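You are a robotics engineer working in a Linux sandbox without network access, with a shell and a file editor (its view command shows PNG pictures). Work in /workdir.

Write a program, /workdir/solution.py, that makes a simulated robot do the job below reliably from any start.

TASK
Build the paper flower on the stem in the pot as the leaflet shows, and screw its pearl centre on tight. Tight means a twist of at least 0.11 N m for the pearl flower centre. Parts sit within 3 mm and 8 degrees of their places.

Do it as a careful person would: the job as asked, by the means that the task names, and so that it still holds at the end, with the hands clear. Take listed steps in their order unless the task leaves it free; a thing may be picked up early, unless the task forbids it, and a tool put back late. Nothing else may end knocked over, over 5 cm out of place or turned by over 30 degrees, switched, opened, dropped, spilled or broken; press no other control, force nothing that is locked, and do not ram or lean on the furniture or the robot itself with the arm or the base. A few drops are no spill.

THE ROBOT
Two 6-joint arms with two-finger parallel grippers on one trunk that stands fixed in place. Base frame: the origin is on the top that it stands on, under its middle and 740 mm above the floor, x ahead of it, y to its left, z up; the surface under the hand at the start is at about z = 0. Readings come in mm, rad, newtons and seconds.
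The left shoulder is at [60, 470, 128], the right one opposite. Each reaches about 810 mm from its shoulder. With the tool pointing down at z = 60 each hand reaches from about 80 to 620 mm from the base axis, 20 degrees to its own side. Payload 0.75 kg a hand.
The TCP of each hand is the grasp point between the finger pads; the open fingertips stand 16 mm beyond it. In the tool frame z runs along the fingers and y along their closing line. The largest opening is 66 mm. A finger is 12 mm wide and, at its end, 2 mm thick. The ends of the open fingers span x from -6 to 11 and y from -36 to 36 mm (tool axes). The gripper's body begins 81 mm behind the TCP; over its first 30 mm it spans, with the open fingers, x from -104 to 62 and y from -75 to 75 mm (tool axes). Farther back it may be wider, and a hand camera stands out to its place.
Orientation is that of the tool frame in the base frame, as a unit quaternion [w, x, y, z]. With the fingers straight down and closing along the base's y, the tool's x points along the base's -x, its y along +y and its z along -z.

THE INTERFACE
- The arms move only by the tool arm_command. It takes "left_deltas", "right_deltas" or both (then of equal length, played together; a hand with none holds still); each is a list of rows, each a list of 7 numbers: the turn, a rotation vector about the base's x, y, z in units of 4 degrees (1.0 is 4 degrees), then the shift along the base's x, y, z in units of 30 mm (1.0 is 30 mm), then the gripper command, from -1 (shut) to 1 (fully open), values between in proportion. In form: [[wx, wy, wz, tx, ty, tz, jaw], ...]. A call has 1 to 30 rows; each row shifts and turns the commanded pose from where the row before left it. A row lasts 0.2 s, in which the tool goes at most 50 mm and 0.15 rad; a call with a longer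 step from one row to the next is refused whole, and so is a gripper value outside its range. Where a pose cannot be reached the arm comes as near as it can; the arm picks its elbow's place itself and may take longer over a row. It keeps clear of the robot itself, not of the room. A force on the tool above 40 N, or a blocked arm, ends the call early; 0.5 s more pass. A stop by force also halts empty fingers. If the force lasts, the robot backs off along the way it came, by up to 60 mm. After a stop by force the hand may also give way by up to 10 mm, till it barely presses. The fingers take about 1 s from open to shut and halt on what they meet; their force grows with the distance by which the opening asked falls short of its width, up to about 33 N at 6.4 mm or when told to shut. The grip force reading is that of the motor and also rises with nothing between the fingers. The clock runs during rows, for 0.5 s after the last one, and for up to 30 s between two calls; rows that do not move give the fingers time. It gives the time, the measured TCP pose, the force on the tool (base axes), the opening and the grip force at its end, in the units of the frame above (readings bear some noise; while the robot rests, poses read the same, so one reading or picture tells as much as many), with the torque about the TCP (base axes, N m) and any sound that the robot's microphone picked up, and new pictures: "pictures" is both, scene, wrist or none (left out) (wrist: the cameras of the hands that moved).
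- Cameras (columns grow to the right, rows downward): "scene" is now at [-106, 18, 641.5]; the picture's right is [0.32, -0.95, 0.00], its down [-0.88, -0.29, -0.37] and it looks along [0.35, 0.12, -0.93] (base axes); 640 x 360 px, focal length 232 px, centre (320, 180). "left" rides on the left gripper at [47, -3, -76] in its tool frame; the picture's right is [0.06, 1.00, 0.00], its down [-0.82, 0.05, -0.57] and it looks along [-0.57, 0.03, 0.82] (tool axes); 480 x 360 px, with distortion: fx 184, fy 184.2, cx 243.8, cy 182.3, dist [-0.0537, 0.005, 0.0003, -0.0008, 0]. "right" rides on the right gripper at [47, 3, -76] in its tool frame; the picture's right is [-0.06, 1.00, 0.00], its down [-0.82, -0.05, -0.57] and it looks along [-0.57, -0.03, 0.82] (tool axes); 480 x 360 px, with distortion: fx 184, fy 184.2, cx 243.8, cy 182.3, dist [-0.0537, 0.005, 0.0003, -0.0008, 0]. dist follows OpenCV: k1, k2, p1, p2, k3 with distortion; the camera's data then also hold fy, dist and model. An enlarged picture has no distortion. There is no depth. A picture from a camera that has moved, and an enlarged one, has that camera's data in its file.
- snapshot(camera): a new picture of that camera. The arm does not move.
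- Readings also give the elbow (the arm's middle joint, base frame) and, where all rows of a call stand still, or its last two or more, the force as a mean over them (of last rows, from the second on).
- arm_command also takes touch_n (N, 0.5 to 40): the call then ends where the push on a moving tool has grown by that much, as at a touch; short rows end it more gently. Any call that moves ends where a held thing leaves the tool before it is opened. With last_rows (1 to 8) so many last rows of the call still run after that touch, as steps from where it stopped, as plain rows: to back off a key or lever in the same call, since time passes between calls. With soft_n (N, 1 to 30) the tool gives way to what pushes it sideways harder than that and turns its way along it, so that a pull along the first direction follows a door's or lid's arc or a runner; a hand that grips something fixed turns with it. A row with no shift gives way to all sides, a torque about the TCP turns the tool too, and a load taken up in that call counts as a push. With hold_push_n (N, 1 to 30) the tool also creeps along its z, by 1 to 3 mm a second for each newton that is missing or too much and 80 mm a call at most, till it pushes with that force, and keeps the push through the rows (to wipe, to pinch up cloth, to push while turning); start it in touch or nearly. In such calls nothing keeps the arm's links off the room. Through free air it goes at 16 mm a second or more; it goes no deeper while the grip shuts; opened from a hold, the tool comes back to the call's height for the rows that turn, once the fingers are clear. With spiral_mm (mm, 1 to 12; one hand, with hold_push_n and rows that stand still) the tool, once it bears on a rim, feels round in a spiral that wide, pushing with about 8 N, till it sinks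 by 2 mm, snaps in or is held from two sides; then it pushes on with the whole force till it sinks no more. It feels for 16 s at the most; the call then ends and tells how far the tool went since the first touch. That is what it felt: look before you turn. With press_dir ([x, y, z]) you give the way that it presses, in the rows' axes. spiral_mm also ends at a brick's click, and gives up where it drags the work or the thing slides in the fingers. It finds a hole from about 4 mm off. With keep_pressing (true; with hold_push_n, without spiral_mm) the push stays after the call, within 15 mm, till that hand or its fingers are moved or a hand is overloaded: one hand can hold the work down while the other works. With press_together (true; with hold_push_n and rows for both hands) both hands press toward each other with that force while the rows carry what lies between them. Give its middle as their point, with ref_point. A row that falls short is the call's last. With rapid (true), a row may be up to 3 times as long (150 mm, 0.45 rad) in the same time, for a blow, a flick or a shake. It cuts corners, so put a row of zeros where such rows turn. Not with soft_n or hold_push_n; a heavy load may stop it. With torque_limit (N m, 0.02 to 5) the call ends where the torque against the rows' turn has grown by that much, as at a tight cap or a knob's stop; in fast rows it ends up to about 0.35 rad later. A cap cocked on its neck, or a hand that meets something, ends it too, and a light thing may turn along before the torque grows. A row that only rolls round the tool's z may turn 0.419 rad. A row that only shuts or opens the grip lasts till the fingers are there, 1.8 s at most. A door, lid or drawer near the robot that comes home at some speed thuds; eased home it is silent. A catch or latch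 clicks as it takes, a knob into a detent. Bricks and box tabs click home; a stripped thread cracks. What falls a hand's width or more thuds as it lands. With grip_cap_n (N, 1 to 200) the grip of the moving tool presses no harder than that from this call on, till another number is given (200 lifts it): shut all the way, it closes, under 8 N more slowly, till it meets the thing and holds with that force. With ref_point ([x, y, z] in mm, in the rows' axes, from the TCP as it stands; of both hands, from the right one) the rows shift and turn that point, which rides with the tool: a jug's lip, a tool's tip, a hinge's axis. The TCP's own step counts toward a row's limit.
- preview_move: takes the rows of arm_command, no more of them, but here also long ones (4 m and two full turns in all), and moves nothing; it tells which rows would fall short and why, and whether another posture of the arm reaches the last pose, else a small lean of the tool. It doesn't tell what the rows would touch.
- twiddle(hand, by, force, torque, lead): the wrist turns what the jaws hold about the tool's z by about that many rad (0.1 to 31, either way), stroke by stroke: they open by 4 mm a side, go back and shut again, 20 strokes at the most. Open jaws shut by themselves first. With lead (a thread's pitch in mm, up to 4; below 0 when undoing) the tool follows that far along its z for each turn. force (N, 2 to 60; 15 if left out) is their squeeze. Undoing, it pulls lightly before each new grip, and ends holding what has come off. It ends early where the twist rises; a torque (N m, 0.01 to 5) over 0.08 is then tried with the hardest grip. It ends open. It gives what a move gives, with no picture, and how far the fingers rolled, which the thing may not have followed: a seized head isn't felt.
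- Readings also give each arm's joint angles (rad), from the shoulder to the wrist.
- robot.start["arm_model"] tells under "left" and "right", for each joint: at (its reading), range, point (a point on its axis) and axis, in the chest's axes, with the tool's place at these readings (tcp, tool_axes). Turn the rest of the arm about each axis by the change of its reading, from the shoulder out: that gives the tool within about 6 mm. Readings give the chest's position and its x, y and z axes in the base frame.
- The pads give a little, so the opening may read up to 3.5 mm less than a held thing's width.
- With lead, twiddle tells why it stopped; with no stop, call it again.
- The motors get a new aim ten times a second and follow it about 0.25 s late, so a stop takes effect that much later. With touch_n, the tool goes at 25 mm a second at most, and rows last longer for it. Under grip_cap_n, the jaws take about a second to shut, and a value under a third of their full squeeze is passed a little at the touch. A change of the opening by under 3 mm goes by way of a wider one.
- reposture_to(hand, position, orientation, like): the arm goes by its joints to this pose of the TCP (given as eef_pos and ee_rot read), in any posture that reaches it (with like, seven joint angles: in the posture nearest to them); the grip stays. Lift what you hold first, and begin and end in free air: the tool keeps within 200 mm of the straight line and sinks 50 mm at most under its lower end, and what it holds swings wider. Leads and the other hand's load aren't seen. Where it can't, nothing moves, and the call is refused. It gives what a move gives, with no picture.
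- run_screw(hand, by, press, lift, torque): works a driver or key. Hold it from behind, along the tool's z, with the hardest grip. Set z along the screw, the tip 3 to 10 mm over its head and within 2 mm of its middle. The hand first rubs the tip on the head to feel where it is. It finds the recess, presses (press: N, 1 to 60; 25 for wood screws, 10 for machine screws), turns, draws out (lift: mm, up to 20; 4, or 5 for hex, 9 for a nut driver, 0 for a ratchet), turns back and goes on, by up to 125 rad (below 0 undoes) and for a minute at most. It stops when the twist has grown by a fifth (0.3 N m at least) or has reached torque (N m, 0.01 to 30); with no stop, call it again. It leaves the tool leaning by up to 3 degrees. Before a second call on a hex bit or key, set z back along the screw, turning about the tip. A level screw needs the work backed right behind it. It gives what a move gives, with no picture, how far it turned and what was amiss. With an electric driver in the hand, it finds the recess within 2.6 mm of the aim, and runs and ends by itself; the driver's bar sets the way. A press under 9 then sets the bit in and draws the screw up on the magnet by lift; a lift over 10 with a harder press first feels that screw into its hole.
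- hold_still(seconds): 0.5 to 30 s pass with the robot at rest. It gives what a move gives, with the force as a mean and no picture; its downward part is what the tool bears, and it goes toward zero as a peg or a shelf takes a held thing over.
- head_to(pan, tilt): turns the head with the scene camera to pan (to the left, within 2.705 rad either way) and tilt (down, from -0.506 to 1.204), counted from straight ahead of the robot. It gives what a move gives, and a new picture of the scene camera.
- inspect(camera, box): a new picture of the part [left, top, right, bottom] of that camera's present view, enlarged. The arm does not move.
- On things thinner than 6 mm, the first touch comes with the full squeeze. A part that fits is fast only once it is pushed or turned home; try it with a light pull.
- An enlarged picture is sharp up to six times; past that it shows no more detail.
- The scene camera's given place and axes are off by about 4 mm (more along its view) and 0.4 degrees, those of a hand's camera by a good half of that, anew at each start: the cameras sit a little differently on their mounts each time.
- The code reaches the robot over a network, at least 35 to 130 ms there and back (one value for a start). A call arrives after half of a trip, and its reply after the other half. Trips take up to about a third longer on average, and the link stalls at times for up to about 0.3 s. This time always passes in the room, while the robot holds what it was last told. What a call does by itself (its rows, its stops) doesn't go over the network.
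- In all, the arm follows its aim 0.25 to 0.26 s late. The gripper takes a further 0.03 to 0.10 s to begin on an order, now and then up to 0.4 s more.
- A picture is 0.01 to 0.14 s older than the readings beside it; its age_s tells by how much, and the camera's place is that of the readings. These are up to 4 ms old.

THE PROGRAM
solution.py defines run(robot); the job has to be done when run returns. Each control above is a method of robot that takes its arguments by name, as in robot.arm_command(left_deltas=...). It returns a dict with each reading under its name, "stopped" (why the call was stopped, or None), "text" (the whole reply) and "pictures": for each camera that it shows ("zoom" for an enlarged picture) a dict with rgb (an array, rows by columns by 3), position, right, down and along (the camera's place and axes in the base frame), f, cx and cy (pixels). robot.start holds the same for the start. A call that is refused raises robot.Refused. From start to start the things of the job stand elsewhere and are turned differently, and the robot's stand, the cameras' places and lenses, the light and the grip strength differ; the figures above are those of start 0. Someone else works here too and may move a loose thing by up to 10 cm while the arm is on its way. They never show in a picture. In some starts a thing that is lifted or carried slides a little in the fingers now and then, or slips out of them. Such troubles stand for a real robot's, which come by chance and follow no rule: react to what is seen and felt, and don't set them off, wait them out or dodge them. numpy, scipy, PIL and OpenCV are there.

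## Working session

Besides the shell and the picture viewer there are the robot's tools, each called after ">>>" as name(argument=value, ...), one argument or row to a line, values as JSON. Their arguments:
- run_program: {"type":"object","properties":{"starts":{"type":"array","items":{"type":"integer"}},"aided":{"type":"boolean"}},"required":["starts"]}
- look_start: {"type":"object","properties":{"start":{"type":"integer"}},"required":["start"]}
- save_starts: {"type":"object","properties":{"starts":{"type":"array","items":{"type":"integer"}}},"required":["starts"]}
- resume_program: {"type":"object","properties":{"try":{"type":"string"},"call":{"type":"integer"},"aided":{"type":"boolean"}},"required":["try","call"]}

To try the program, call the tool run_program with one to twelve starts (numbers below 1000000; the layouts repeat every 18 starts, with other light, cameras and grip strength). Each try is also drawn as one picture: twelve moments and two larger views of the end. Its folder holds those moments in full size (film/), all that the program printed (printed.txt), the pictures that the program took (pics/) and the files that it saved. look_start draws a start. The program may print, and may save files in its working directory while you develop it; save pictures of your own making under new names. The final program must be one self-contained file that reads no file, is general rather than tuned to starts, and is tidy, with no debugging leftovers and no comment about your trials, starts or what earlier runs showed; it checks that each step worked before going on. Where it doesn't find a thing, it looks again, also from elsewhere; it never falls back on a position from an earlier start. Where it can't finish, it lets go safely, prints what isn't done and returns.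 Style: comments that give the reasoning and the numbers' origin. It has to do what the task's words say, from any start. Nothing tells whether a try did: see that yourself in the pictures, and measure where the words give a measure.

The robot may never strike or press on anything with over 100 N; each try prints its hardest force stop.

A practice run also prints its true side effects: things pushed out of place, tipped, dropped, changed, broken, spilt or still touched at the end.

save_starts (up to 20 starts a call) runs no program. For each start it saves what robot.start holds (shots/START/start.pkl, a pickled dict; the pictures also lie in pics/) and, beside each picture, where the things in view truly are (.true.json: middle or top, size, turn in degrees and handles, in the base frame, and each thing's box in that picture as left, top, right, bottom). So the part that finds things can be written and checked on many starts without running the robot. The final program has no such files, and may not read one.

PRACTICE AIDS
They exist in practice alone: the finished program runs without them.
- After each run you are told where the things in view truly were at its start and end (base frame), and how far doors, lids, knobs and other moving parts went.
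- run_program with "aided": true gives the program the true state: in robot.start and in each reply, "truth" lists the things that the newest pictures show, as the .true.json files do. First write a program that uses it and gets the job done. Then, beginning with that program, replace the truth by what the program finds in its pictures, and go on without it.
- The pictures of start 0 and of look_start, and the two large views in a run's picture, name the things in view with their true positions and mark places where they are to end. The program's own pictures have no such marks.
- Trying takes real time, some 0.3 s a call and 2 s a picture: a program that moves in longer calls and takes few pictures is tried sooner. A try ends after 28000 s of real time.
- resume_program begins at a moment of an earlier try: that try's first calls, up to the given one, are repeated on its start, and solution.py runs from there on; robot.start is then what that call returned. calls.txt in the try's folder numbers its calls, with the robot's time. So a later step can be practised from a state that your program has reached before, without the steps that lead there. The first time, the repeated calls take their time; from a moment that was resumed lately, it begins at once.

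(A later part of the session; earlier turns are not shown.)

```bash
cd /workdir && cat src/40_shapes.py src/45_held.py
```

```text
# ------------------------------------------------------------------------------------------------
# The things of the job, and how their poses are read from pictures.
# Sizes and colours (hue in degrees, saturation) were measured in close-up pictures.
# ------------------------------------------------------------------------------------------------

GREEN, CREAM, GRAVEL = (104, 0.5), (38, 0.1), (40, 0.13)
GOLD, BRASS, SHADED_BRASS = (43, 0.65), (41, 1.1), (43, 0.9)
HOLE = 4.53  # radius of the hole in every hub
STEM_RADIUS, STEM_TOP, THREAD_LENGTH = 4.0, 198.0, 15.5
STEM_FLAT = 2.8  # radius of the stem's flat top, inside its chamfer
POT_RADIUS, SOIL_RADIUS, SOIL_TOP = 60.0, 54.0, 71.0
FALLEN = 45 * DEG  # a part that tilts by more lies on its side or on its head

# A piece of outline: points, points just ahead of them (anticlockwise round the inside, as the eye
# sees it), the inside's colour (None: brighter than outside), and how true the model is there (mm).
Line = namedtuple("Line", "points ahead colour spread")
Sighting = namedtuple("Sighting", "pose quality view")


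def rim(radius, z, count, colour, spread, sense=1):
    points = circle(radius, z, count)
    return Line(points, apply(turn(2, 0.01 * sense), points), colour, spread)


def piece(line, keep):
    return line._replace(points=line.points[keep], ahead=line.ahead[keep])


def silhouette(corners, eye, count, colour, spread):
    """The outline of a convex body, given by points of its surface."""
    rays = corners - eye
    along = unit(rays.mean(0))
    right = unit(np.cross(along, [0.3, 0.5, 0.1]))
    flat = 1000 * rays @ np.array([right, np.cross(right, along)]).T / (rays @ along)[:, None]
    loop = cv2.convexHull(flat.astype(np.float32), returnPoints=False)[:, 0]
    loop = np.r_[loop, loop[0]]
    way = np.r_[0, np.cumsum(norm(np.diff(flat[loop], axis=0), axis=1))]
    points, ahead = (np.array([np.interp((np.arange(count) + lead) * way[-1] / count, way, values)
                               for values in corners[loop].T]).T for lead in (0.4, 0.45))
    return Line(points, ahead, colour, spread)


def lathe(profile, count=48):
    return np.concatenate([circle(radius, z, count) for radius, z in profile])


def tilts(angle, count):
    return [turn(2, heading) @ turn(1, angle) @ turn(2, -heading) for heading in np.arange(count) * 2 * np.pi / count]


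class Part:
    """A loose part. Its own z runs up its hole, from the lower face."""

    radius = height = 12.0  # of the hub, by which it is held
    fold = 1  # it looks the same so many times in a turn
    cell = 1.2  # grain of the coarse search (mm)

    def __init__(self, name, colour, span):
        self.name, self.colour, self.span = name, colour, span

    @property
    def middle(self):
        return UP * self.height / 2

    def balls_at(self, pose):
        """Its bulk, for keeping clear of things."""
        centres = apply(pose, self.balls[:, :3])
        return np.concatenate([centres, np.zeros_like(centres[..., :1]) + self.balls[:, 3:]], -1)

    def lying(self, attitude):
        """Its pose, so turned, on a level surface through the origin."""
        lowest = apply(attitude, lathe([(self.radius, 0), (self.radius, self.height)]) - self.middle)[:, 2].min()
        return shift(z=-lowest) @ attitude @ shift(*-self.middle)

    def end_face(self, eye):
        """Hole and edge of the end that shows."""
        z, sense = (self.height, 1) if eye[2] > self.height / 2 else (0, -1)
        if abs(unit(eye - UP * z)[2]) < 0.3:
            return []
        return [rim(HOLE, z, 32, None, 0.1, -sense), rim(self.radius, z, 48, None, 0.1, sense)]


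class Ring(Part):
    """A hub with leaves or petals. edge: points (outward, sideways, up) along one side of a petal, to its tip."""

    def __init__(self, name, colour, fold, edge):
        super().__init__(name, colour, edge[-1][0])
        self.fold, self.cell = fold, 1.0 + self.span / 80
        spline, round_about = CubicSpline(np.linspace(0, 1, len(edge)), edge), turn(2, np.arange(fold) * 2 * np.pi / fold)
        shares = np.linspace(0.05, 0.92, 48 // fold)
        self.petals = [apply(round_about, np.r_[spline(shares - lead), spline(shares + lead) * [1, -1, 1]]).reshape(-1, 3)
                       for lead in (0, 0.01)]
        outward, width, up = max(edge, key=lambda point: point[1])
        blades = apply(round_about, [[outward, 0, up / 2], [self.span - 0.8 * width, 0, up / 2]]).reshape(-1, 3)
        self.balls = np.r_[[[0, 0, 4, 14]], np.c_[blades, np.full(2 * fold, width)]]

    def lines(self, eye):
        points, ahead = self.petals if eye[2] > 0 else self.petals[::-1]
        return self.end_face(eye) + [Line(points, ahead, self.colour, 1.0)]  # petals differ by a millimetre or two

    def attitudes(self):
        return [lean @ turn(2, yaw) for lean in [np.eye(4), turn(0, np.pi)] + tilts(16 * DEG, 6)
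                for yaw in np.arange(0, 360 / self.fold, 10) * DEG]


class Sleeve(Part):
    radius, height, fold = 10.0, 45.0, 360
    balls = np.array([[0, 0, z, 13] for z in (8, 22, 37)], float)

    def lines(self, eye):
        face = self.end_face(eye)  # it is brighter than the wall, but not than the bench behind it
        return (face[:1] + [piece(edge, edge.points[:, :2] @ eye[:2] > 200) for edge in face[1:]]
                + [silhouette(lathe([(10, 0), (10, 45)]), eye, 70, self.colour, 0.2)])

    def attitudes(self):
        return [np.eye(4)] + tilts(15 * DEG, 6) + tilts(90 * DEG, 24)[:12]


class Pearl(Part):
    """A white dome on a twelve-sided gold band. Its y runs across two of the flats."""

    radius, height, fold, cell = 13.5, 13.6, 12, 0.8
    balls = np.array([[0, 0, 10, 17]], float)
    BAND = apply(turn(2, 15 * DEG), lathe([(13.2, 0), (14, 0.8), (14, height)], 12))
    DOME = lathe([(12.8 * np.cos(angle), 14.2 + 11 * np.sin(angle)) for angle in np.arange(0, 90, 6) * DEG], 64)

    def lines(self, eye):
        whole = silhouette(np.r_[self.BAND, self.DOME], eye, 110, GOLD, 0.12)
        on_band = whole.points[:, 2] < self.height + 0.1
        if eye[2] > self.height:
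            return [piece(whole, on_band), silhouette(self.DOME, eye, 90, None, 0.12)]
        return [piece(whole, on_band), piece(whole._replace(colour=None), ~on_band)]

    def attitudes(self):
        return [np.eye(4), turn(2, 15 * DEG)] + tilts(20 * DEG, 8) + tilts(90 * DEG, 16)


class Uncoloured:
    """A shape against a background that may have any colour, also its own."""

    def __init__(self, shape):
        self.shape, self.middle = shape, shape.middle

    def lines(self, eye):
        return [line._replace(colour=ANY) for line in self.shape.lines(eye)]


class Covered:
    """A ring whose hub is hidden by what sits on it."""

    def __init__(self, ring):
        self.ring, self.middle, self.cell = ring, ring.middle, ring.cell

    def lines(self, eye):
        return self.ring.lines(eye)[-1:]


class Fingers:
    """The ends of the two black fingers in tool axes, as their own hand's camera sees them."""

    middle = FINGERTIPS
    CORNERS = np.array([[11, 7.6, 3.4], [8.8, 1.6, 15.4], [8.8, 0, 15.4], [-1.3, 0, 15.4], [-3, 0.4, 3.4]])

    def __init__(self, width):
        self.width = width

    def lines(self, eye):
        along = np.r_[np.linspace(0.1, 0.9, 8), 1.5, np.linspace(2.1, 2.9, 10), np.linspace(3.1, 3.5, 4)]
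        return [Line(*((np.array([np.interp(along - lead * side, range(5), values) for values in self.CORNERS.T]).T
                        + [0, self.width / 2, 0]) * [1, side, 1] for lead in (0, 0.01)), None, 0.1) for side in (1, -1)]


class Thread:
    """The brass end of the stem, down to whatever is stacked round it. The origin is at the foot of the pot."""

    middle, cell, span = UP * (STEM_TOP - 6), 0.5, 14.0

    def __init__(self, stack_top=SOIL_TOP):
        self.corners = lathe([(3.8, max(stack_top, STEM_TOP - THREAD_LENGTH)), (3.8, STEM_TOP - 1.8), (STEM_FLAT, STEM_TOP)])

    def lines(self, eye):
        return [silhouette(self.corners, eye, 60, BRASS, 0.15)]


class Pot:
    """Known by its gravel and its stem."""

    name, colour, span, cell, middle = "pot", GRAVEL, SOIL_RADIUS, 1.8, UP * SOIL_TOP

    def lines(self, eye):
        shaft = lathe([(STEM_RADIUS, SOIL_TOP + 60), (STEM_RADIUS, STEM_TOP - THREAD_LENGTH)])
        return [rim(SOIL_RADIUS, SOIL_TOP, 90, GRAVEL, 0.8), silhouette(shaft, eye, 40, GREEN, 0.4),
                silhouette(Thread().corners, eye, 20, BRASS, 0.4)]


POT = Pot()
LEAVES = Ring("leaf pair", (114, 0.6), 2, [(21.9, 9.5, 1.1), (35.5, 16.8, 2.4), (47.7, 21.4, 6.2),
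                                           (61.4, 20.8, 11.7), (74.7, 11.8, 17.2), (83.5, 0, 22.3)])
SLEEVE = Sleeve("sleeve", GREEN, 16.0)
CALYX = Ring("calyx", (170, 0.65), 5, [(19, 7.5, 1.1), (25, 10, 1.2), (31.5, 11.8, 1.9),
                                       (38.1, 10.5, 3.4), (43.6, 6.5, 4.9), (49.2, 0, 6.8)])
PURPLE = Ring("purple ring", (-97, 0.4), 6, [(46, 25.5, 11.4), (51.2, 25.1, 15.1), (59.4, 21.9, 19.7),
                                             (67.3, 15, 24.3), (71.6, 6.7, 26.8), (72.7, 0, 28.2)])
PINK = Ring("pink ring", (-5, 0.45), 6, [(37.5, 20.5, 8.1), (43.4, 19.6, 11.5), (48.2, 17.2, 14.3),
                                         (51.8, 13.8, 16.6), (55.4, 8.8, 18.9), (57.9, 0, 20.8)])
WHITE = Ring("white ring", CREAM, 5, [(26.2, 17.8, 3), (31.5, 17, 5.8), (35.2, 15.1, 8),
                                      (38, 12.3, 9.8), (40.7, 7.5, 11.8), (42.2, 0, 12.8)])
STAMENS = Ring("stamen ring", (44, 0.75), 12, [(21.2, 5.7, 3.3), (21.8, 2.9, 3.3), (22, 0, 3.3)])
PEARL = Pearl("pearl", CREAM, 14.0)
PARTS = (LEAVES, SLEEVE, CALYX, PURPLE, PINK, WHITE, STAMENS, PEARL)  # the leaflet's steps 2 to 9


def upright(part, pose):
    """The same pose without the tilt that a part on the stem cannot have; its upper face is what was seen best."""
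    return shift(*apply(pose, UP * part.height) - UP * part.height) @ turn(2, yaw_of(pose))


def outline_of(shape, pose, view):
    return [line for line in shape.lines(apply(inverse(pose), view.eye)) if len(line.points)]


def outward(pixels, ahead):
    return unit(ahead - pixels)[:, ::-1] * [-1, 1]


def coarse_search(view, shape, poses, reach):
    """Slide each of these poses up to reach across a level plan of the view. Best first."""
    centre, cell = apply(poses[0], shape.middle), shape.cell
    outlines = []
    for pose in poses:
        outlines.append([(line.colour, *((view.on_level(view.project(apply(pose, points)), centre[2]) - centre)[:, :2] / cell
                                         for points in line[:2])) for line in outline_of(shape, pose, view)])
    size = int(max(abs(points).max() for outline in outlines for _, points, _ in outline)) + 4
    slack = int(reach / cell)
    steps = np.arange(-size - slack, size + slack + 1) * cell
    pixels = view.project(centre + np.stack(np.meshgrid(steps, steps, 0, indexing="ij"), -1)[:, :, 0])
    plans = {colour: blur(sample(view.layer(colour), np.clip(pixels, 0, view.size - 1)), 0.8)
             for outline in outlines for colour, _, _ in outline}
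    found = []
    for pose, outline in zip(poses, outlines):
        stencils = {colour: np.zeros((2 * size + 1,) * 2, np.float32) for colour, _, _ in outline}
        for colour, points, ahead in outline:
            for side in (-1, 1):  # a plan is a picture's mirror image, so outward() points inward here
                cells = np.round(points + 1.5 * side * outward(points, ahead)).astype(int) + size
                np.add.at(stencils[colour], tuple(cells.T), side * (0.6 if colour is None else 1))
        scores = sum(cv2.matchTemplate(plans[colour], stencil, cv2.TM_CCORR) for colour, stencil in stencils.items())
        _, score, _, (j, i) = cv2.minMaxLoc(scores)
        count = sum(len(points) for _, points, _ in outline)
        found.append(Sighting(shift((i - slack) * cell, (j - slack) * cell) @ pose, score / count, view))
    return sorted(found, key=lambda sighting: -sighting.quality)


def find_edges(view, line, pose, offset, reach):
    """For each point of a line, the strongest edge across it: pixels, normals, and which were found."""
    pixels, ahead = (view.project(apply(pose, points)) + offset for points in line[:2])
    normals, layer = outward(pixels, ahead), view.layer(line.colour)
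    profiles = sample(layer, pixels[:, None] + normals[:, None] * np.arange(-reach - 1, reach + 2.0)[:, None])
    nearness = 1 - 0.5 * np.linspace(-1, 1, 2 * reach + 1) ** 2
    drops = profiles[:, :-2] - profiles[:, 2:]
    places, heights = peaks((norm(drops, axis=2) if line.colour == ANY else drops) * nearness)
    edges = pixels + normals * (places - reach)[:, None]
    hidden = (sample(view.black, pixels - 4 * normals) > 0.5) | ~view.inside(pixels, reach + 2)
    return edges, normals, (heights > (0.035 if line.colour in (None, ANY) else 0.15)) & ~hidden, hidden


def fit_outline(views, shape, pose, spread, reaches=(2.5, 1.2, 0.6)):
    """Refine a pose by the edges in some views. spread: how far it may have to turn about, and shift along,
    the base's axes. The quality is the share of the unhidden outline that lies on an edge."""
    pivot = shift(*apply(pose, shape.middle))
    scales = [view.scale(pivot[:3, 3]) for view in views]
    # Each further view may lie a little aside of the first, since the calibration is not perfect.
    aside = [1e-3] + [4 if view.camera != views[0].camera else 0.05 for view in views[1:]]
    spread = np.r_[spread, np.repeat(np.multiply(aside, scales), 2)]
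    x = np.zeros(len(spread))

    def posed(x):
        return pivot @ motion(x[:6]) @ inverse(pivot) @ pose

    def misses(x):
        now = posed(x)
        return np.concatenate([((view.project(apply(now, points)) + offset - edges) * normals).sum(1)
                               for view, offset, (points, edges, normals) in zip(views, x[6:].reshape(-1, 2), matches)])

    for reach in reaches:
        matches, shown, total = [], 0, 0
        for view, scale, offset in zip(views, scales, x[6:].reshape(-1, 2)):
            pieces = []
            for line in outline_of(shape, posed(x), view):
                span = int(max(reach, 2.5 * line.spread) * scale) + 2
                edges, normals, found, hidden = find_edges(view, line, posed(x), offset, span)
                sigma = norm([line.spread * scale, (reach - reaches[-1]) * scale / 4, 0.3])
                pieces.append([line.points[found], edges[found], normals[found] / sigma])
                shown, total = shown + (~hidden).sum(), total + len(hidden)
            matches.append([np.concatenate(column) for column in zip(*pieces)])
        x, _ = robust_fit(misses, x, spread, 4)
    return Sighting(posed(x), (abs(misses(x)) < 2).sum() / max(shown, 0.4 * total), views[0])


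def recognise(view, shape, poses, reach, spread):
    """The best fit near any of these poses. A fallen thing is the less likely reading of a picture."""
    fits = [fit_outline([view], shape, guess.pose, spread) for guess in coarse_search(view, shape, poses, reach)[:4]]
    return max(fits, key=lambda fit: fit.quality - 0.04 * (tilt_of(fit.pose) > FALLEN))


def blobs(views, shape, grid, allowed, count):
    """Points of a level grid round which the views show a patch of the shape's colour and size."""
    width = 0.65 * shape.span / norm(grid[1, 0] - grid[0, 0])
    plan = np.zeros(grid.shape[:2], np.float32)
    for view in views:
        pixels = view.project(grid)
        shown = view.inside(pixels, 1) & (sample(cv2.dilate(view.black, disc(1)), pixels) == 0)
        values = np.where(shown, sample(view.layer(shape.colour), pixels), 99)
        ground = cv2.morphologyEx(values, cv2.MORPH_OPEN, disc(2 * width))
        plan = np.maximum(plan, np.clip(values - ground, 0, 1) * shown * allowed)
    response = blur(plan, width) - blur(plan, 2 * width)
    for _ in range(count):
        _, height, _, (j, i) = cv2.minMaxLoc(response)
        if height > 0.04:
            yield grid[i, j]
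        response[norm(grid - grid[i, j], axis=-1) < 1.2 * shape.span + 10] = 0


# ------------------------------------------------------------------------------------------------
# A held part, seen down its hole by the hand's own camera
# ------------------------------------------------------------------------------------------------

def window(view, *outlines, margin=0):
    """1 for the pixels inside all of these convex outlines, and margin pixels beyond."""
    mask = np.ones(view.rgb.shape[:2], np.uint8)
    for points in outlines:
        hull = cv2.convexHull(np.round(view.project(points) * 16).astype(np.int32))
        mask &= cv2.fillConvexPoly(np.zeros_like(mask), hull, 1, shift=4)
    return (cv2.dilate if margin > 0 else cv2.erode)(mask, disc(abs(margin))).astype(np.float32)


def slide(view, field, stencil, centre, reach):
    """Slide a stencil, drawn for a thing at centre, up to reach (mm) across the view: best score and centre."""
    scale = view.scale(centre)
    slack = int(reach * scale)
    padded = cv2.copyMakeBorder(field, *[slack] * 4, cv2.BORDER_CONSTANT)
    _, score, _, best = cv2.minMaxLoc(cv2.matchTemplate(padded, stencil, cv2.TM_CCORR))
    return score, centre + view.pose[:3, :2] @ (np.array(best) - slack) / scale


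def edge_field(view):
    """Anything may lie behind a held part, so an edge may have either sign. Squaring the gradient,
    as a complex number, keeps its line and drops its sign. Its size levels off at 1."""
    down, right = np.gradient(blur(np.log(view.rgb + 25), 2.0), axis=(0, 1))
    squared = ((right + 1j * down) ** 2).sum(-1)
    squared /= abs(squared) + 0.012 ** 2
    return np.dstack([squared.real, squared.imag]).astype(np.float32)


def slide_lines(view, field, pose, lines, reach):
    """Find these lines near their pose: the share of them that shows, and the pose's origin there."""
    pixels, ahead = (view.project(apply(pose, np.concatenate(points))) for points in list(zip(*lines))[:2])
    normals, shown = (outward(pixels, ahead) @ [1, 1j]) ** 2, view.inside(pixels)
    stencil = np.zeros_like(field)
    np.add.at(stencil, tuple(np.round(pixels[shown]).astype(int).T[::-1]), np.c_[normals.real, normals.imag][shown])
    return slide(view, field, stencil / len(pixels), pose[:3, 3], reach)


def slide_in_depth(view, field, pose, lines, depths, reach):
    """The same, trying them so much farther from the eye: their size tells how far off they are."""
    ray = unit(pose[:3, 3] - view.eye)
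    return max((slide_lines(view, field, shift(*ray * depth) @ pose, lines, reach) for depth in depths),
               key=lambda fit: fit[0])


def circles(*radii):
    return [rim(radius, 0, int(30 * radius), ANY, 0) for radius in radii]


def sight_hub(view, part, pose):
    """The upper face tells by its size how far off the part is; the hole's lower edge tells its axis."""
    height = part.height - 0.6  # its edges are chamfered
    field, face = edge_field(view), pose @ shift(z=height)
    for depths, reach in ((np.arange(-4, 10, 1.0), 8), (np.arange(-0.6, 0.7, 0.3), 0.5)):
        upper, face[:3, 3] = slide_in_depth(view, field, face, circles(part.radius, HOLE), depths, reach)
    hole = window(view, apply(face, circle(HOLE - 0.2, 0, 48)))
    lower, bottom = slide_lines(view, field * hole[..., None], face @ shift(z=-height), circles(HOLE), 1 + height / 6)
    lower /= max(sample(hole, view.project(bottom + circle(HOLE, 0, 48) @ face[:3, :3].T)).mean(), 0.35)  # may show
    tipping = motion([*np.cross(face[:3, 2], unit(face[:3, 3] - bottom)) @ face[:3, :3], 0, 0, 0])
    return Sighting(face @ tipping @ shift(z=-height), min(upper, lower), view)


def sight_tip(view, part, pose, thread, foot):
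    """Where the stem's foot is, by the brass that shows through the hole. None if too little does."""
    hole = window(view, *(apply(pose, circle(HOLE, z, 48)) for z in (0, part.height)), margin=-2)
    # The flat top counts little: it mirrors the colour of the part above it.
    stencil = window(view, foot + thread.corners) - 0.8 * window(view, foot + circle(3, STEM_TOP, 48))
    score, tip = slide(view, (view.layer(SHADED_BRASS) - 0.45) * hole, stencil, foot + UP * STEM_TOP, 9)
    return tip - UP * STEM_TOP if score > view.scale(tip) ** 2 else None  # two square millimetres of brass


def sight_pearl(view, pose, reach):
    """The pearl from close by. Its dome tells where it is; its band, how it leans and is turned."""
    dome = outline_of(PEARL, pose, view)[-1:]
    _, origin = slide_in_depth(view, edge_field(view), pose, dome, np.arange(-7.5, 8, 1.5), reach)
    pose = shift(*origin - pose[:3, 3]) @ pose
    fits = [fit_outline([view], Uncoloured(PEARL), pose @ turn(2, yaw), [0.05, 0.05, 0.1, 1, 1, 1.5], (1.2, 0.6, 0.3))
            for yaw in np.array([0, -10, 10]) * DEG]
    return max(fits, key=lambda fit: fit.quality)


def triangulate(views, centre, radius, reach):
    """The centre of a level circle that shows within reach of this one in all views."""
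    shares, across = [], []
    for view in views:
        share, point = slide_lines(view, edge_field(view), shift(*centre), circles(radius), reach)
        ray = unit(point - view.eye)
        shares.append(share)
        across.append(np.eye(3) - np.outer(ray, ray))
    centre = np.linalg.solve(sum(across), sum(flatten @ view.eye for flatten, view in zip(across, views)))
    stray = max(norm(flatten @ (centre - view.eye)) for flatten, view in zip(across, views))
    return Sighting(shift(*centre), np.median(shares) * (stray < 1), views[0])
```

```bash
cd /workdir && sed -n 195,320p src/20_calib.py; sed -n 1,90p src/30_motion.py
```

```text
    def border(size, along=0.0, inset=BOARD_BORDER / 2):
        """Points round a board's top face, in the board's axes."""
        corners = np.array([[1, 1, 0], [-1, 1, 0], [-1, -1, 0], [1, -1, 0]]) * (np.r_[size, 0] / 2 - inset)
        shares = np.linspace(0.04, 0.96, 30)[:, None] + along
        return np.concatenate([a + (b - a) * shares for a, b in zip(corners, np.roll(corners, -1, 0))])

    def board_poses(self, x=None):
        x = self.x if x is None else x
        return [board @ shift(dx, dy) @ turn(2, yaw)
                for board, (yaw, dx, dy) in zip(self.boards, x[self.SLOTS["boards"]].reshape(2, 3))]

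    def floor(self, points, margin=0.0):
        """Height of the bench, or of a board that lies within margin, under each point."""
        return BOARD_TOP * np.any([(abs(apply(inverse(pose), points)[..., :2]) < np.array(size) / 2 + margin).all(-1)
                                   for pose, size in zip(self.board_poses(), BOARD_SIZES)], 0)

    def border_points(self, x, eyes, along=0.0):
        """The middle of the wood as seen from these places: from outside, the side face shows too."""
        inner, outer = (np.concatenate([apply(pose, self.border(size, along, inset))
                                        for pose, size in zip(self.board_poses(x), BOARD_SIZES)])
                        for inset in (BOARD_BORDER, 0))
        side_shows = ((eyes[..., None, :] - outer) * (outer - inner)).sum(-1, keepdims=True) > 0
        return (inner + outer - side_shows * UP * BOARD_TOP) / 2

    @staticmethod
    def woodiness(view):
        """Bright where a narrow strip is yellower than what lies on both sides of it."""
        red, green, blue = np.moveaxis(blur(view.rgb, 0.7), -1, 0)
        yellow = ((red + green) / 2 - blue) * 140 / np.percentile(green, 70)
        return np.clip(cv2.morphologyEx(yellow.astype(np.float32), cv2.MORPH_TOPHAT, disc(9)), 0, 80)

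    def find_boards(self, view):
        """Match each board's outline against a plan of the table (2 mm cells) made from a scene view."""
        grid = np.stack(np.meshgrid(np.arange(0, 660, 2.0), np.arange(-620, 560, 2.0), [BOARD_TOP], indexing="ij"), -1)
        plan = sample(np.minimum(self.woodiness(view), 25), view.project(grid[:, :, 0]))
        plan = blur(plan, 1.5) - blur(plan, 6)
        self.boards = []
        for size in BOARD_SIZES:
            found = []
            for yaw in np.arange(-44, 45) * DEG:
                cells = np.round(apply(turn(2, yaw), self.border(size))[:, :2] / 2).astype(int)
                outline = np.zeros((221, 221), np.float32)
                outline[tuple((cells + 110).T)] = 1 / len(cells)
                _, score, _, (j, i) = cv2.minMaxLoc(cv2.filter2D(plan, -1, outline, borderType=cv2.BORDER_CONSTANT))
                found.append((score, shift(*grid[i, j, 0]) @ turn(2, yaw)))
            score, pose = max(found, key=lambda entry: entry[0])
            if score < 3:
                return False
            self.boards.append(pose)
            plan[(abs(apply(inverse(pose), grid[:, :, 0])[..., :2]) < np.array(size) / 2 + 6).all(-1)] = 0
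        return True

    def pose_covariance(self, view):
        back = inverse(self.camera_poses([view])[0])
        moves = np.array([back @ self.camera_poses([view], self.x + step)[0] for step in np.diag(self.SPREAD * 1e-3)])
        slope = np.c_[rotvec(moves), moves[:, :3, 3]].T / (self.SPREAD * 1e-3)
        return slope @ self.covariance @ slope.T + np.diag([0.1 * DEG] * 3 + [0.5] * 3) ** 2

    def add(self, view):
        """Find the borders in this view and fit everything anew. Tells whether the view was of use."""
        wood = self.woodiness(view)
        pose, covariance = self.camera_poses([view])[0], self.pose_covariance(view)
        points, ahead = self.border_points(self.x, pose[:3, 3]), self.border_points(self.x, pose[:3, 3], 0.005)

        # The best of many likely poses brings each border within reach of the search across it.
        ridges = blur(np.minimum(wood, 30), 2.5) - blur(np.minimum(wood, 30), 8)
        root = np.linalg.cholesky(covariance)
        draws = np.random.default_rng(0).normal(size=(2500, 6))
        best = np.zeros(6)
        for width in (1.3, 0.4, 0.15):
            tries = best + draws * width
            poses = pose @ np.array([motion(root @ draw) for draw in tries])
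            scores = sample(ridges, view.project(points, poses)).sum(1) - 2 * (tries ** 2).sum(1)
            best = tries[scores.argmax()]

        smooth = blur(wood, 1.3)
        robot = cv2.dilate((view.rgb.max(2) < 0.4 * np.percentile(view.rgb, 70)).astype(np.float32), disc(3))
        for reach in (7, 4, 3):
            now = pose @ motion(root @ best)
            pixels = view.project(points, now)
            normals = unit(view.project(ahead, now) - pixels)[:, ::-1] * [1, -1]
            steps = np.arange(-reach, reach + 1.0)
            profiles = sample(smooth, pixels[:, None] + normals[:, None] * steps[:, None])
            offsets, heights = peaks(profiles)
            seen = (heights > 14) & view.inside(pixels, 8) & (sample(robot, pixels) == 0)
            if seen.sum() < 25:
                return False
            targets, normals = (pixels + normals * (offsets - reach)[:, None])[seen], normals[seen]

            def misses(draw):
                return ((view.project(points[seen], pose @ motion(root @ draw)) - targets) * normals).sum(1) / 0.4

            best, _ = robust_fit(misses, best, np.ones(6), 4)
        if self.sightings and ((abs(misses(best)) < 2).sum() < max(25, 0.6 * seen.sum()) or norm(best) > 7):
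            return False
        self.sightings.append((view, seen, targets, normals))
        self.x, self.covariance = robust_fit(self.misses, self.x, self.SPREAD, 8)
        view.pose = self.camera_poses([view])[0]
        spots = view.project(apply(np.array(self.board_poses()), np.r_[circle(60, 0, 40), circle(110, 0, 80)]))
        colours = sample(blur(view.rgb, 1.5), spots[view.inside(spots, 3) & (sample(robot, spots) == 0)])
        self.greys[view.camera] += list(colours / colours.mean(1, keepdims=True))
        return True

    def misses(self, x):
        misses = [np.tile(apply(self.mount(hand, x), point) - FINGERTIPS, 9) / 0.6  # ninefold, as it is no outlier
                  for hand, point in self.fingertips.items()]
        for camera in ("scene",) + HANDS:
            sightings = [sighting for sighting in self.sightings if sighting[0].camera == camera]
            if sightings:
                poses = self.camera_poses([sighting[0] for sighting in sightings], x)
                misses += [((view.project(points[seen], pose) - targets) * normals).sum(1) / 0.4
                           for (view, seen, targets, normals), pose, points
                           in zip(sightings, poses, self.border_points(x, poses[:, :3, 3]))]
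        return np.concatenate(misses)


def peaks(profiles):
    """Place (between samples) and height of each row's maximum; height 0 where that is at an end."""
    index = profiles.argmax(1)
    inner = np.clip(index, 1, profiles.shape[1] - 2)
    before, top, after = (profiles[np.arange(len(profiles)), inner + step] for step in (-1, 0, 1))
    fraction = np.clip((after - before) / np.maximum(2 * (2 * top - before - after), 1e-6), -0.5, 0.5)
    return inner + fraction, np.where(index == inner, top, 0)


# ------------------------------------------------------------------------------------------------
# Moving the arms
# ------------------------------------------------------------------------------------------------

class Setback(Exception):
    """A step did not work. The caller looks again and retries, or gives up."""


FULL_OPENING = 66.0
EASE = 6.0  # the open fingers stand so far off a hub
# The hand without its fingers as balls (x, y, z, radius in tool axes), read off side views of it:
# rail, camera, bracket, motor, wrist.
HAND_BALLS = np.array([[2, y, -86, 22] for y in (-60, -30, 0, 30, 60)]
                      + [[52, 0, -83, 12], [33, 0, -88, 10], [-89, 0, -116, 30], [-55, 0, -122, 22],
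                         [-10, 0, -115, 30], [0, 0, -160, 38], [0, 0, -200, 40]], float)
# One finger; y counts outward from its pad.
FINGER_BALLS = np.array([[3, 1, 11, 5], [3, 4, 0, 10], [3, 9, -20, 17], [3, 14, -46, 27]], float)
STIFFNESS = np.array([250, 250, 280, 60, 90, 10]) * 1e3  # N mm per rad of each joint, measured by pressing on the bench
NO_LOAD = np.zeros((0, 4))
# What is fixed to the bench, as upright cylinders (x, y, radius, bottom, top): the foot, clamp and
# leaning pole of the head's mast, and the arms' feet with the berth that the robot itself gives them.
FIXTURES = np.array([[0, 0, 52, 0, 25], [0, 0, 40, 0, 95]]
                    + [[-0.25 * z + 10, 0, 32, z, z + 60] for z in range(60, 660, 60)]
                    + [[60, y, 104, 0, 210] for y in (-470, 470)], float)
# Boxes (low corner, high corner): the back and side walls; and, with y counted from the middle of the
# left board, the neighbour's end of the bench with its tray of shirts.
WALLS = np.array([[[735, -999, 0], [999, 999, 999]], [[-999, -999, 0], [999, -640, 999]]], float)
NEIGHBOUR = np.array([[[195, 170, 0], [600, 999, 50]], [[205, 185, 0], [600, 999, 130]]], float)
LEAFLET_SIZE = (420, 297)  # A3
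LEAFLET_STAND = shift(z=8) @ turn(1, 30 * DEG)  # its easel, seen from the middle of the lower edge


def box_gap(points, low, high):
    beyond = np.maximum(low - points, points - high)
    return norm(np.maximum(beyond, 0), axis=-1) + np.minimum(beyond.max(-1), 0)


class Room:
    """What the arms have to keep clear of."""

    def __init__(self):
        self.boxes = WALLS
        self.leaflet = None
        self.things = {}  # upright cylinders for each thing
        self.arms = {}

    @property
    def stem(self):
        return self.things[POT][0, :2]

    def gap(self, balls, ignore=()):
        """Least distance between a set of balls and all things and arms that are not to be ignored."""
        points = balls[..., :3]
        gap = np.min([box_gap(points, *box) for box in self.boxes], 0)
        if self.leaflet is not None:
            half, height = LEAFLET_SIZE[0] / 2, LEAFLET_SIZE[1]
            gap = np.minimum(gap, box_gap(apply(inverse(self.leaflet), points), [0, -half, -8], [200, half, height]))
        for x, y, radius, bottom, top in np.concatenate(
                [FIXTURES] + [shape for thing, shape in self.things.items() if thing not in ignore]):
            aside = np.hypot(points[..., 0] - x, points[..., 1] - y) - radius
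            above = np.maximum(points[..., 2] - top, bottom - points[..., 2])
            gap = np.minimum(gap, np.where((aside > 0) & (above > 0), np.hypot(aside, above), np.maximum(aside, above)))
        for other in self.arms.values():
            if other.hand not in ignore:
                for *centre, radius in other.balls(other.q, FULL_OPENING):
                    gap = np.minimum(gap, norm(points - centre, axis=-1) - radius - 10)
        return (gap - balls[..., 3]).min(-1)


class Arm:
    """One arm, steered by its joints so that their friction can be allowed for."""

    def __init__(self, robot, hand, calibration, room):
        self.robot, self.hand, self.calibration, self.room = robot, hand, calibration, room
        self.chain = calibration.chains[hand]
        self.side = np.sign(self.chain.shoulder[1])
        self.opening = FULL_OPENING  # as last ordered
        self.held, self.hold = None, None  # the part in the fingers, and its pose in tool axes
        self.mishaps = []  # postures in which something has gone wrong
        self.note(robot.start)
        self.aim = self.q - np.mean(self.dead_band(self.q), 0)  # where the motors are taken to be aiming
        self.aim_weight = 2  # how many moves' worth of evidence there is for that
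        room.arms[hand] = self

    def note(self, reply):
        self.q = read_joints(self.hand, reply)
        self.width = reply[self.hand + "_gripper_width"]
        self.roll_torque = -self.chain.forward(self.q)[:3, 2] @ reply[self.hand + "_wrist_torque"]  # of the last joint
```

```bash
cd /workdir && cat src/50_survey.py
```

```text
# ------------------------------------------------------------------------------------------------
# Keeping track of where everything is
# ------------------------------------------------------------------------------------------------

SURE = 0.55  # least quality of a fit: true ones have 0.7 and more, chance gives under 0.45
LOOSE = [0.2, 0.2, 0.2, 5, 5, 3]  # spreads (see fit_outline) for a thing that lies about,
UPRIGHT = [0.004, 0.004, 0.2, 5, 5, 1]  # and for one that is known to be upright at a given height


def seat_of(part):
    """Height of a part's lower face in the finished flower."""
    return SOIL_TOP + sum(below.height for below in PARTS[:PARTS.index(part)])


def level_grid(z):
    return np.stack(np.meshgrid(np.arange(-60, 690, 3.0), np.arange(-620, 560, 3.0), [z], indexing="ij"), -1)[:, :, 0]


class Survey:
    """Finds the things with the head's camera and, where that fails, with the hands' cameras."""

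    def __init__(self, eyes, calibration, room):
        self.eyes, self.calibration, self.room = eyes, calibration, room
        self.random = np.random.default_rng(0)
        self.stack = []  # the parts that are on the stem
        self.places = {}  # where the loose parts were last seen
        self.pot = None  # where its foot was last seen
        self.leaf_yaw = 0.0  # the way the first leaf points
        self.uncovered = None  # that yaw and a plan of the gravel, from before the petals hid the leaves
        self.overview = []  # the head's latest pictures of the whole bench

    def stand_back(self):
        """Clear the head's view. Anything may have moved since it last looked."""
        for arm in sorted(self.room.arms.values(), key=lambda arm: -arm.tool[2, 3]):
            arm.park()
        self.overview = []

    def calibrate(self):
        calibration = self.calibration
        self.room.things[POT] = np.array([[300, -30, 220, 0, STEM_TOP]])  # until it is seen, it may be anywhere here
        self.stand_back()
        view = self.eyes.turn_head(0, 1.05)
        if not (calibration.find_boards(view) and calibration.add(view)):
            raise Setback("the two boards are not to be seen")
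        self.room.boxes = np.r_[WALLS, NEIGHBOUR + calibration.board_poses()[0][:3, 3] * [0, 1, 0]]
        self.find_leaflet()
        for arm, board in zip(self.room.arms.values(), calibration.board_poses()):
            good = 0
            for _ in range(20):
                target = board[:3, 3] * [1, self.random.uniform(0, 1), 1]
                if good < 9 and self.look_at(arm, target, self.random.uniform(300, 420), (5, 35)):
                    if arm.hand not in calibration.fingertips:
                        self.sight_fingers(arm)
                    good += calibration.add(self.eyes.snapshot(arm.hand))
            if good < 6:
                raise Setback(f"the {arm.hand} hand's camera does not make out the boards")
            arm.park()

    def sight_fingers(self, arm):
        """Where the fingertips show in the picture fixes the camera's seat on the hand."""
        view = self.eyes.zoom_on(arm.hand, apply(arm.tool, FINGERTIPS), arm.width / 2 + 10)
        fit = fit_outline([view], Fingers(arm.width), arm.tool, [0.003] * 3 + [3] * 3, (8, 4, 1.5, 0.6))
        if fit.quality > SURE:
            self.calibration.fingertips[arm.hand] = apply(inverse(view.pose) @ fit.pose, FINGERTIPS)

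    def bench_views(self):
        if not self.overview:
            self.overview = [self.eyes.zoom("scene", list(itertools.product(xs, ys, [0])))
                             for xs in ((-40, 320), (260, 620)) for ys in ((-560, 10), (-50, 480))]
        return self.overview

    def find_leaflet(self):
        """By the purple in its pictures: steps 5 and 7 and the ring of the view from above."""
        view = self.eyes.zoom("scene", list(itertools.product((470, 640), (-470, 300), (0, 200))))
        purple = blur(view.layer((PURPLE.colour[0], 0.25)), 3)
        rings = [(-126, 42, 28, 3), (-126, 42, 14, -2), (-126, 42, 40, -1), (152, 143, 7, 1), (-50, 103, 7, 0.3)]
        points = np.concatenate([circle(radius, 0, 8)[:, ::-1] + [0, y, z] for y, z, radius, _ in rings])
        weights = np.repeat([weight for *_, weight in rings], 8) / 8
        x, y, yaw = np.meshgrid(np.arange(440, 640, 5), np.arange(-340, 200, 5), np.arange(-15, 16, 1.5) * DEG)
        poses = shift(x.ravel(), y.ravel()) @ turn(2, yaw.ravel()) @ LEAFLET_STAND
        scores = np.concatenate([sample(purple, view.project(apply(batch, points))) @ weights
                                 for batch in np.array_split(poses, 20)])
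        if scores.max() < 0.4:
            raise Setback("the leaflet is not to be seen")
        self.room.leaflet = poses[scores.argmax()]

    def guesses(self, shape, point):
        """The poses that the shape may have near this point, and their spread."""
        if shape is POT:
            return [shift(*point[:2])], UPRIGHT
        if shape in self.stack:
            yaws = np.arange(0, 360 / shape.fold, 8) * DEG
            return list(shift(*point[:2], seat_of(shape)) @ turn(2, yaws)), UPRIGHT
        spot = shift(*point[:2], self.calibration.floor(point))
        return [spot @ shape.lying(attitude) for attitude in shape.attitudes()], LOOSE

    def sight(self, camera, shape, point):
        """A close look for the shape near this point."""
        poses, spread = self.guesses(shape, point)
        radius = 130 if shape is POT else 1.2 * shape.span + 25
        view = self.eyes.zoom_on(camera, apply(poses[0], shape.middle), radius)
        return recognise(view, Covered(shape) if shape in self.stack[:-1] else shape, poses, 15 + shape.span / 3, spread)

    def examine(self, camera, shape, point):
        sighting = self.sight(camera, shape, point)
        return sighting if sighting.quality > SURE else None

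    def search(self, views, shape):
        """Examine the likeliest places in these views, best first."""
        loose = shape is not POT and shape not in self.stack
        grid = level_grid(apply(self.guesses(shape, np.zeros(3))[0][0], shape.middle)[2])
        spots = np.concatenate([grid, np.zeros_like(grid[..., :1])], -1)[..., None, :]
        allowed = self.room.gap(spots, (*HANDS, shape) if loose else (*HANDS, *self.room.things)) > -3
        ranked, points = [], list(blobs(views, shape, grid, allowed, 6))
        if not loose and self.pot is not None:  # what lies on a ring spoils its patch of colour
            points += list(self.pot + circle(75, grid[0, 0, 2], 7))
        for point in points:
            view = min(views, key=lambda view: abs(view.project(point) / view.size - 0.5).max())
            ranked.append(coarse_search(view, shape, self.guesses(shape, point)[0], 15 + shape.span / 2)[0])
        for guess in sorted(ranked, key=lambda guess: -guess.quality)[:3]:
            sighting = guess.quality > 0.15 and self.examine(guess.view.camera, shape, apply(guess.pose, shape.middle))
            if sighting:
                return sighting
        return None

    def look_at(self, arm, target, distance, slant, count=3):
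        """Bring a hand's camera to that distance from the target, slant degrees (from, to) off the vertical.
        Of count random clear postures it takes the nearest. Tells whether it got there."""
        first, second = turn(2, self.random.uniform(-np.pi, np.pi, (2, 200)))
        tools = (shift(*target) @ first @ turn(1, self.random.uniform(*slant, 200) * DEG) @ second
                 @ shift(z=distance) @ turn(1, np.pi) @ shift(*-self.calibration.mount(arm.hand)[:3, 3]))
        postures = arm.joints_for(tools)
        postures = postures[arm.clearance(postures) > 25][:count]
        try:
            arm.travel(min(postures, key=lambda q: norm(q - arm.q), default=arm.q))
        except Setback:
            return False
        return len(postures) > 0

    def glance(self, shape, last):
        """The head looks where the thing last was, then all over the bench."""
        return last is not None and self.examine("scene", shape, last) or self.search(self.bench_views(), shape)

    def find(self, shape, last):
        """If the head does not see the thing, the hands look for it from above."""
        sighting = self.glance(shape, last)
        spots = [[x, y, 0] for x in (440, 150) for y in (-20, -280, 260)]
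        for spot in np.array(([] if last is None else [last] * 2) + spots, float):
            if sighting:
                break
            arm = self.room.arms["left" if spot[1] > 0 else "right"]
            self.stand_back()
            if self.look_at(arm, spot * [1, 1, 0], 330, (0, 30)):
                sighting = self.search([self.eyes.snapshot(arm.hand)], shape)
        if not sighting:
            raise Setback(f"the {shape.name} is nowhere to be seen")
        return sighting

    def find_part(self, part):
        sighting = self.find(part, self.places.get(part))
        self.note_part(part, sighting.pose)
        return sighting

    def note_part(self, part, pose):
        self.places[part] = apply(pose, part.middle)
        self.room.things[part] = np.array([[x, y, radius, 0, z + radius] for x, y, z, radius in part.balls_at(pose)])

    @property
    def thread(self):
        return Thread(seat_of(PARTS[len(self.stack)]))

    def find_pot(self):
        """By the widest ring of petals on it or, before there is one, by its gravel. While the brass end
        of the stem stands out from what is round it, that tells the place best."""
        marker = PURPLE if PURPLE in self.stack else CALYX if CALYX in self.stack else POT
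        self.note_pot(self.find(marker, self.pot).pose[:3, 3])
        if STAMENS not in self.stack:
            view = self.eyes.zoom_on("scene", self.pot + Thread.middle, 25)
            end = recognise(view, self.thread, [shift(*self.pot)], 9, [1e-4] * 3 + [2, 2, 0.01])
            if end.quality > SURE:
                self.note_pot(end.pose[:3, 3])
        if self.stack:
            self.sight_leaves()

    def sight_leaves(self):
        """Once petals hide half of their outline, that is up to 4 degrees off. From then on, the gravel tells
        how far the pot has turned since they showed in full."""
        view = self.eyes.zoom_on("scene", self.pot + UP * (SOIL_TOP + 10), LEAVES.span + 10)
        leaves = recognise(view, Covered(LEAVES), self.guesses(LEAVES, self.pot)[0], 4, [1e-4, 1e-4, 0.2, 0.5, 0.5, 0.01])
        if leaves.quality > 0.3:
            self.leaf_yaw += wrap(yaw_of(leaves.pose) - self.leaf_yaw, np.pi)
        if PURPLE not in self.stack:
            self.uncovered = self.leaf_yaw, self.sight_gravel()
        else:
            yaw, gravel = self.uncovered
            self.leaf_yaw = yaw - self.pot_turn(gravel, yaw - self.leaf_yaw)

    def sight_gravel(self):
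        """A plan of the soil in half-millimetre cells, in which only its grain is left."""
        view = self.eyes.zoom_on("scene", self.pot + POT.middle, POT_RADIUS + 15)
        steps = np.arange(-64, 64, 0.5)
        grid = np.stack(np.meshgrid(steps, steps, [SOIL_TOP]), -1)[:, :, 0]
        plan = sample(np.log(view.rgb.mean(2) + 20), view.project(self.pot + grid))
        grain = blur(plan, 1) - blur(plan, 4)
        return grain / np.sqrt(blur(grain ** 2, 8) + 0.001) * (norm(grid[..., :2], axis=-1) < SOIL_RADIUS - 2)

    def pot_turn(self, before, guess):
        """How far the pot has turned clockwise since that plan of its gravel was made; the guess, if it is hidden.
        The right turn scores up to 0.9, any other about 0.1."""
        now, size, degrees = self.sight_gravel(), len(before), round(guess / DEG) + np.arange(-20.0, 21)
        turned = (cv2.warpAffine(before, cv2.getRotationMatrix2D((size / 2,) * 2, angle, 1), (size,) * 2) for angle in degrees)
        scores = [cv2.matchTemplate(now, plan[24:-24, 24:-24], cv2.TM_CCORR_NORMED).max() for plan in turned]
        return degrees[np.argmax(scores)] * DEG if max(scores) > 0.1 + np.median(scores) else guess

    def sight_topmost(self, camera):
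        """The pose of the part that was put on last, if it shows in its place. One that hangs too high seems to
        stand off the stem by about as much; the pearl does so by 7 mm before it is screwed down."""
        part = self.stack[-1]
        sighting = self.sight(camera, part, self.pot)
        leeway = 5 + 7 * (part is PEARL) + 3 * (camera in HANDS)
        return sighting.pose if sighting.quality > 0.42 and norm((sighting.pose[:3, 3] - self.pot)[:2]) < leeway else None

    def check_stack(self):
        """The same, by the head or else by a hand. If the part is not in its place, it counts as loose again."""
        try:
            self.find_pot()
            pose = self.sight_topmost("scene")
            for arm in self.room.arms.values():
                if pose is None and self.look_at(arm, self.pot + UP * seat_of(self.stack[-1]), 260, (20, 50)):
                    pose = self.sight_topmost(arm.hand)
                    self.stand_back()
            if pose is None:
                raise Setback(f"the {self.stack[-1].name} is not in its place on the stem")
        except Setback:
            self.stack.pop()
            raise
        return pose

    def take_stock(self):
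        """Where everything is now, for keeping clear of it. What the head misses is sought when its turn comes."""
        self.stand_back()
        self.find_leaflet()
        self.find_pot()
        for part in PARTS[len(self.stack):]:
            if all(arm.held is not part for arm in self.room.arms.values()):
                sighting = self.glance(part, self.places.get(part))
                if sighting:
                    self.note_part(part, sighting.pose)

    def note_pot(self, place, coming=()):
        """Its bulk is that of the flower so far, and of the parts that are about to come."""
        self.pot = place * [1, 1, 0]
        levels = [(POT_RADIUS, SOIL_TOP), (STEM_RADIUS, STEM_TOP)] + [
            (part.span, seat_of(part) + (part.balls[:, 2] + part.balls[:, 3]).max()) for part in (*self.stack, *coming)]
        self.room.things[POT] = np.array([[*place[:2], radius, 0, top] for radius, top in levels])
```

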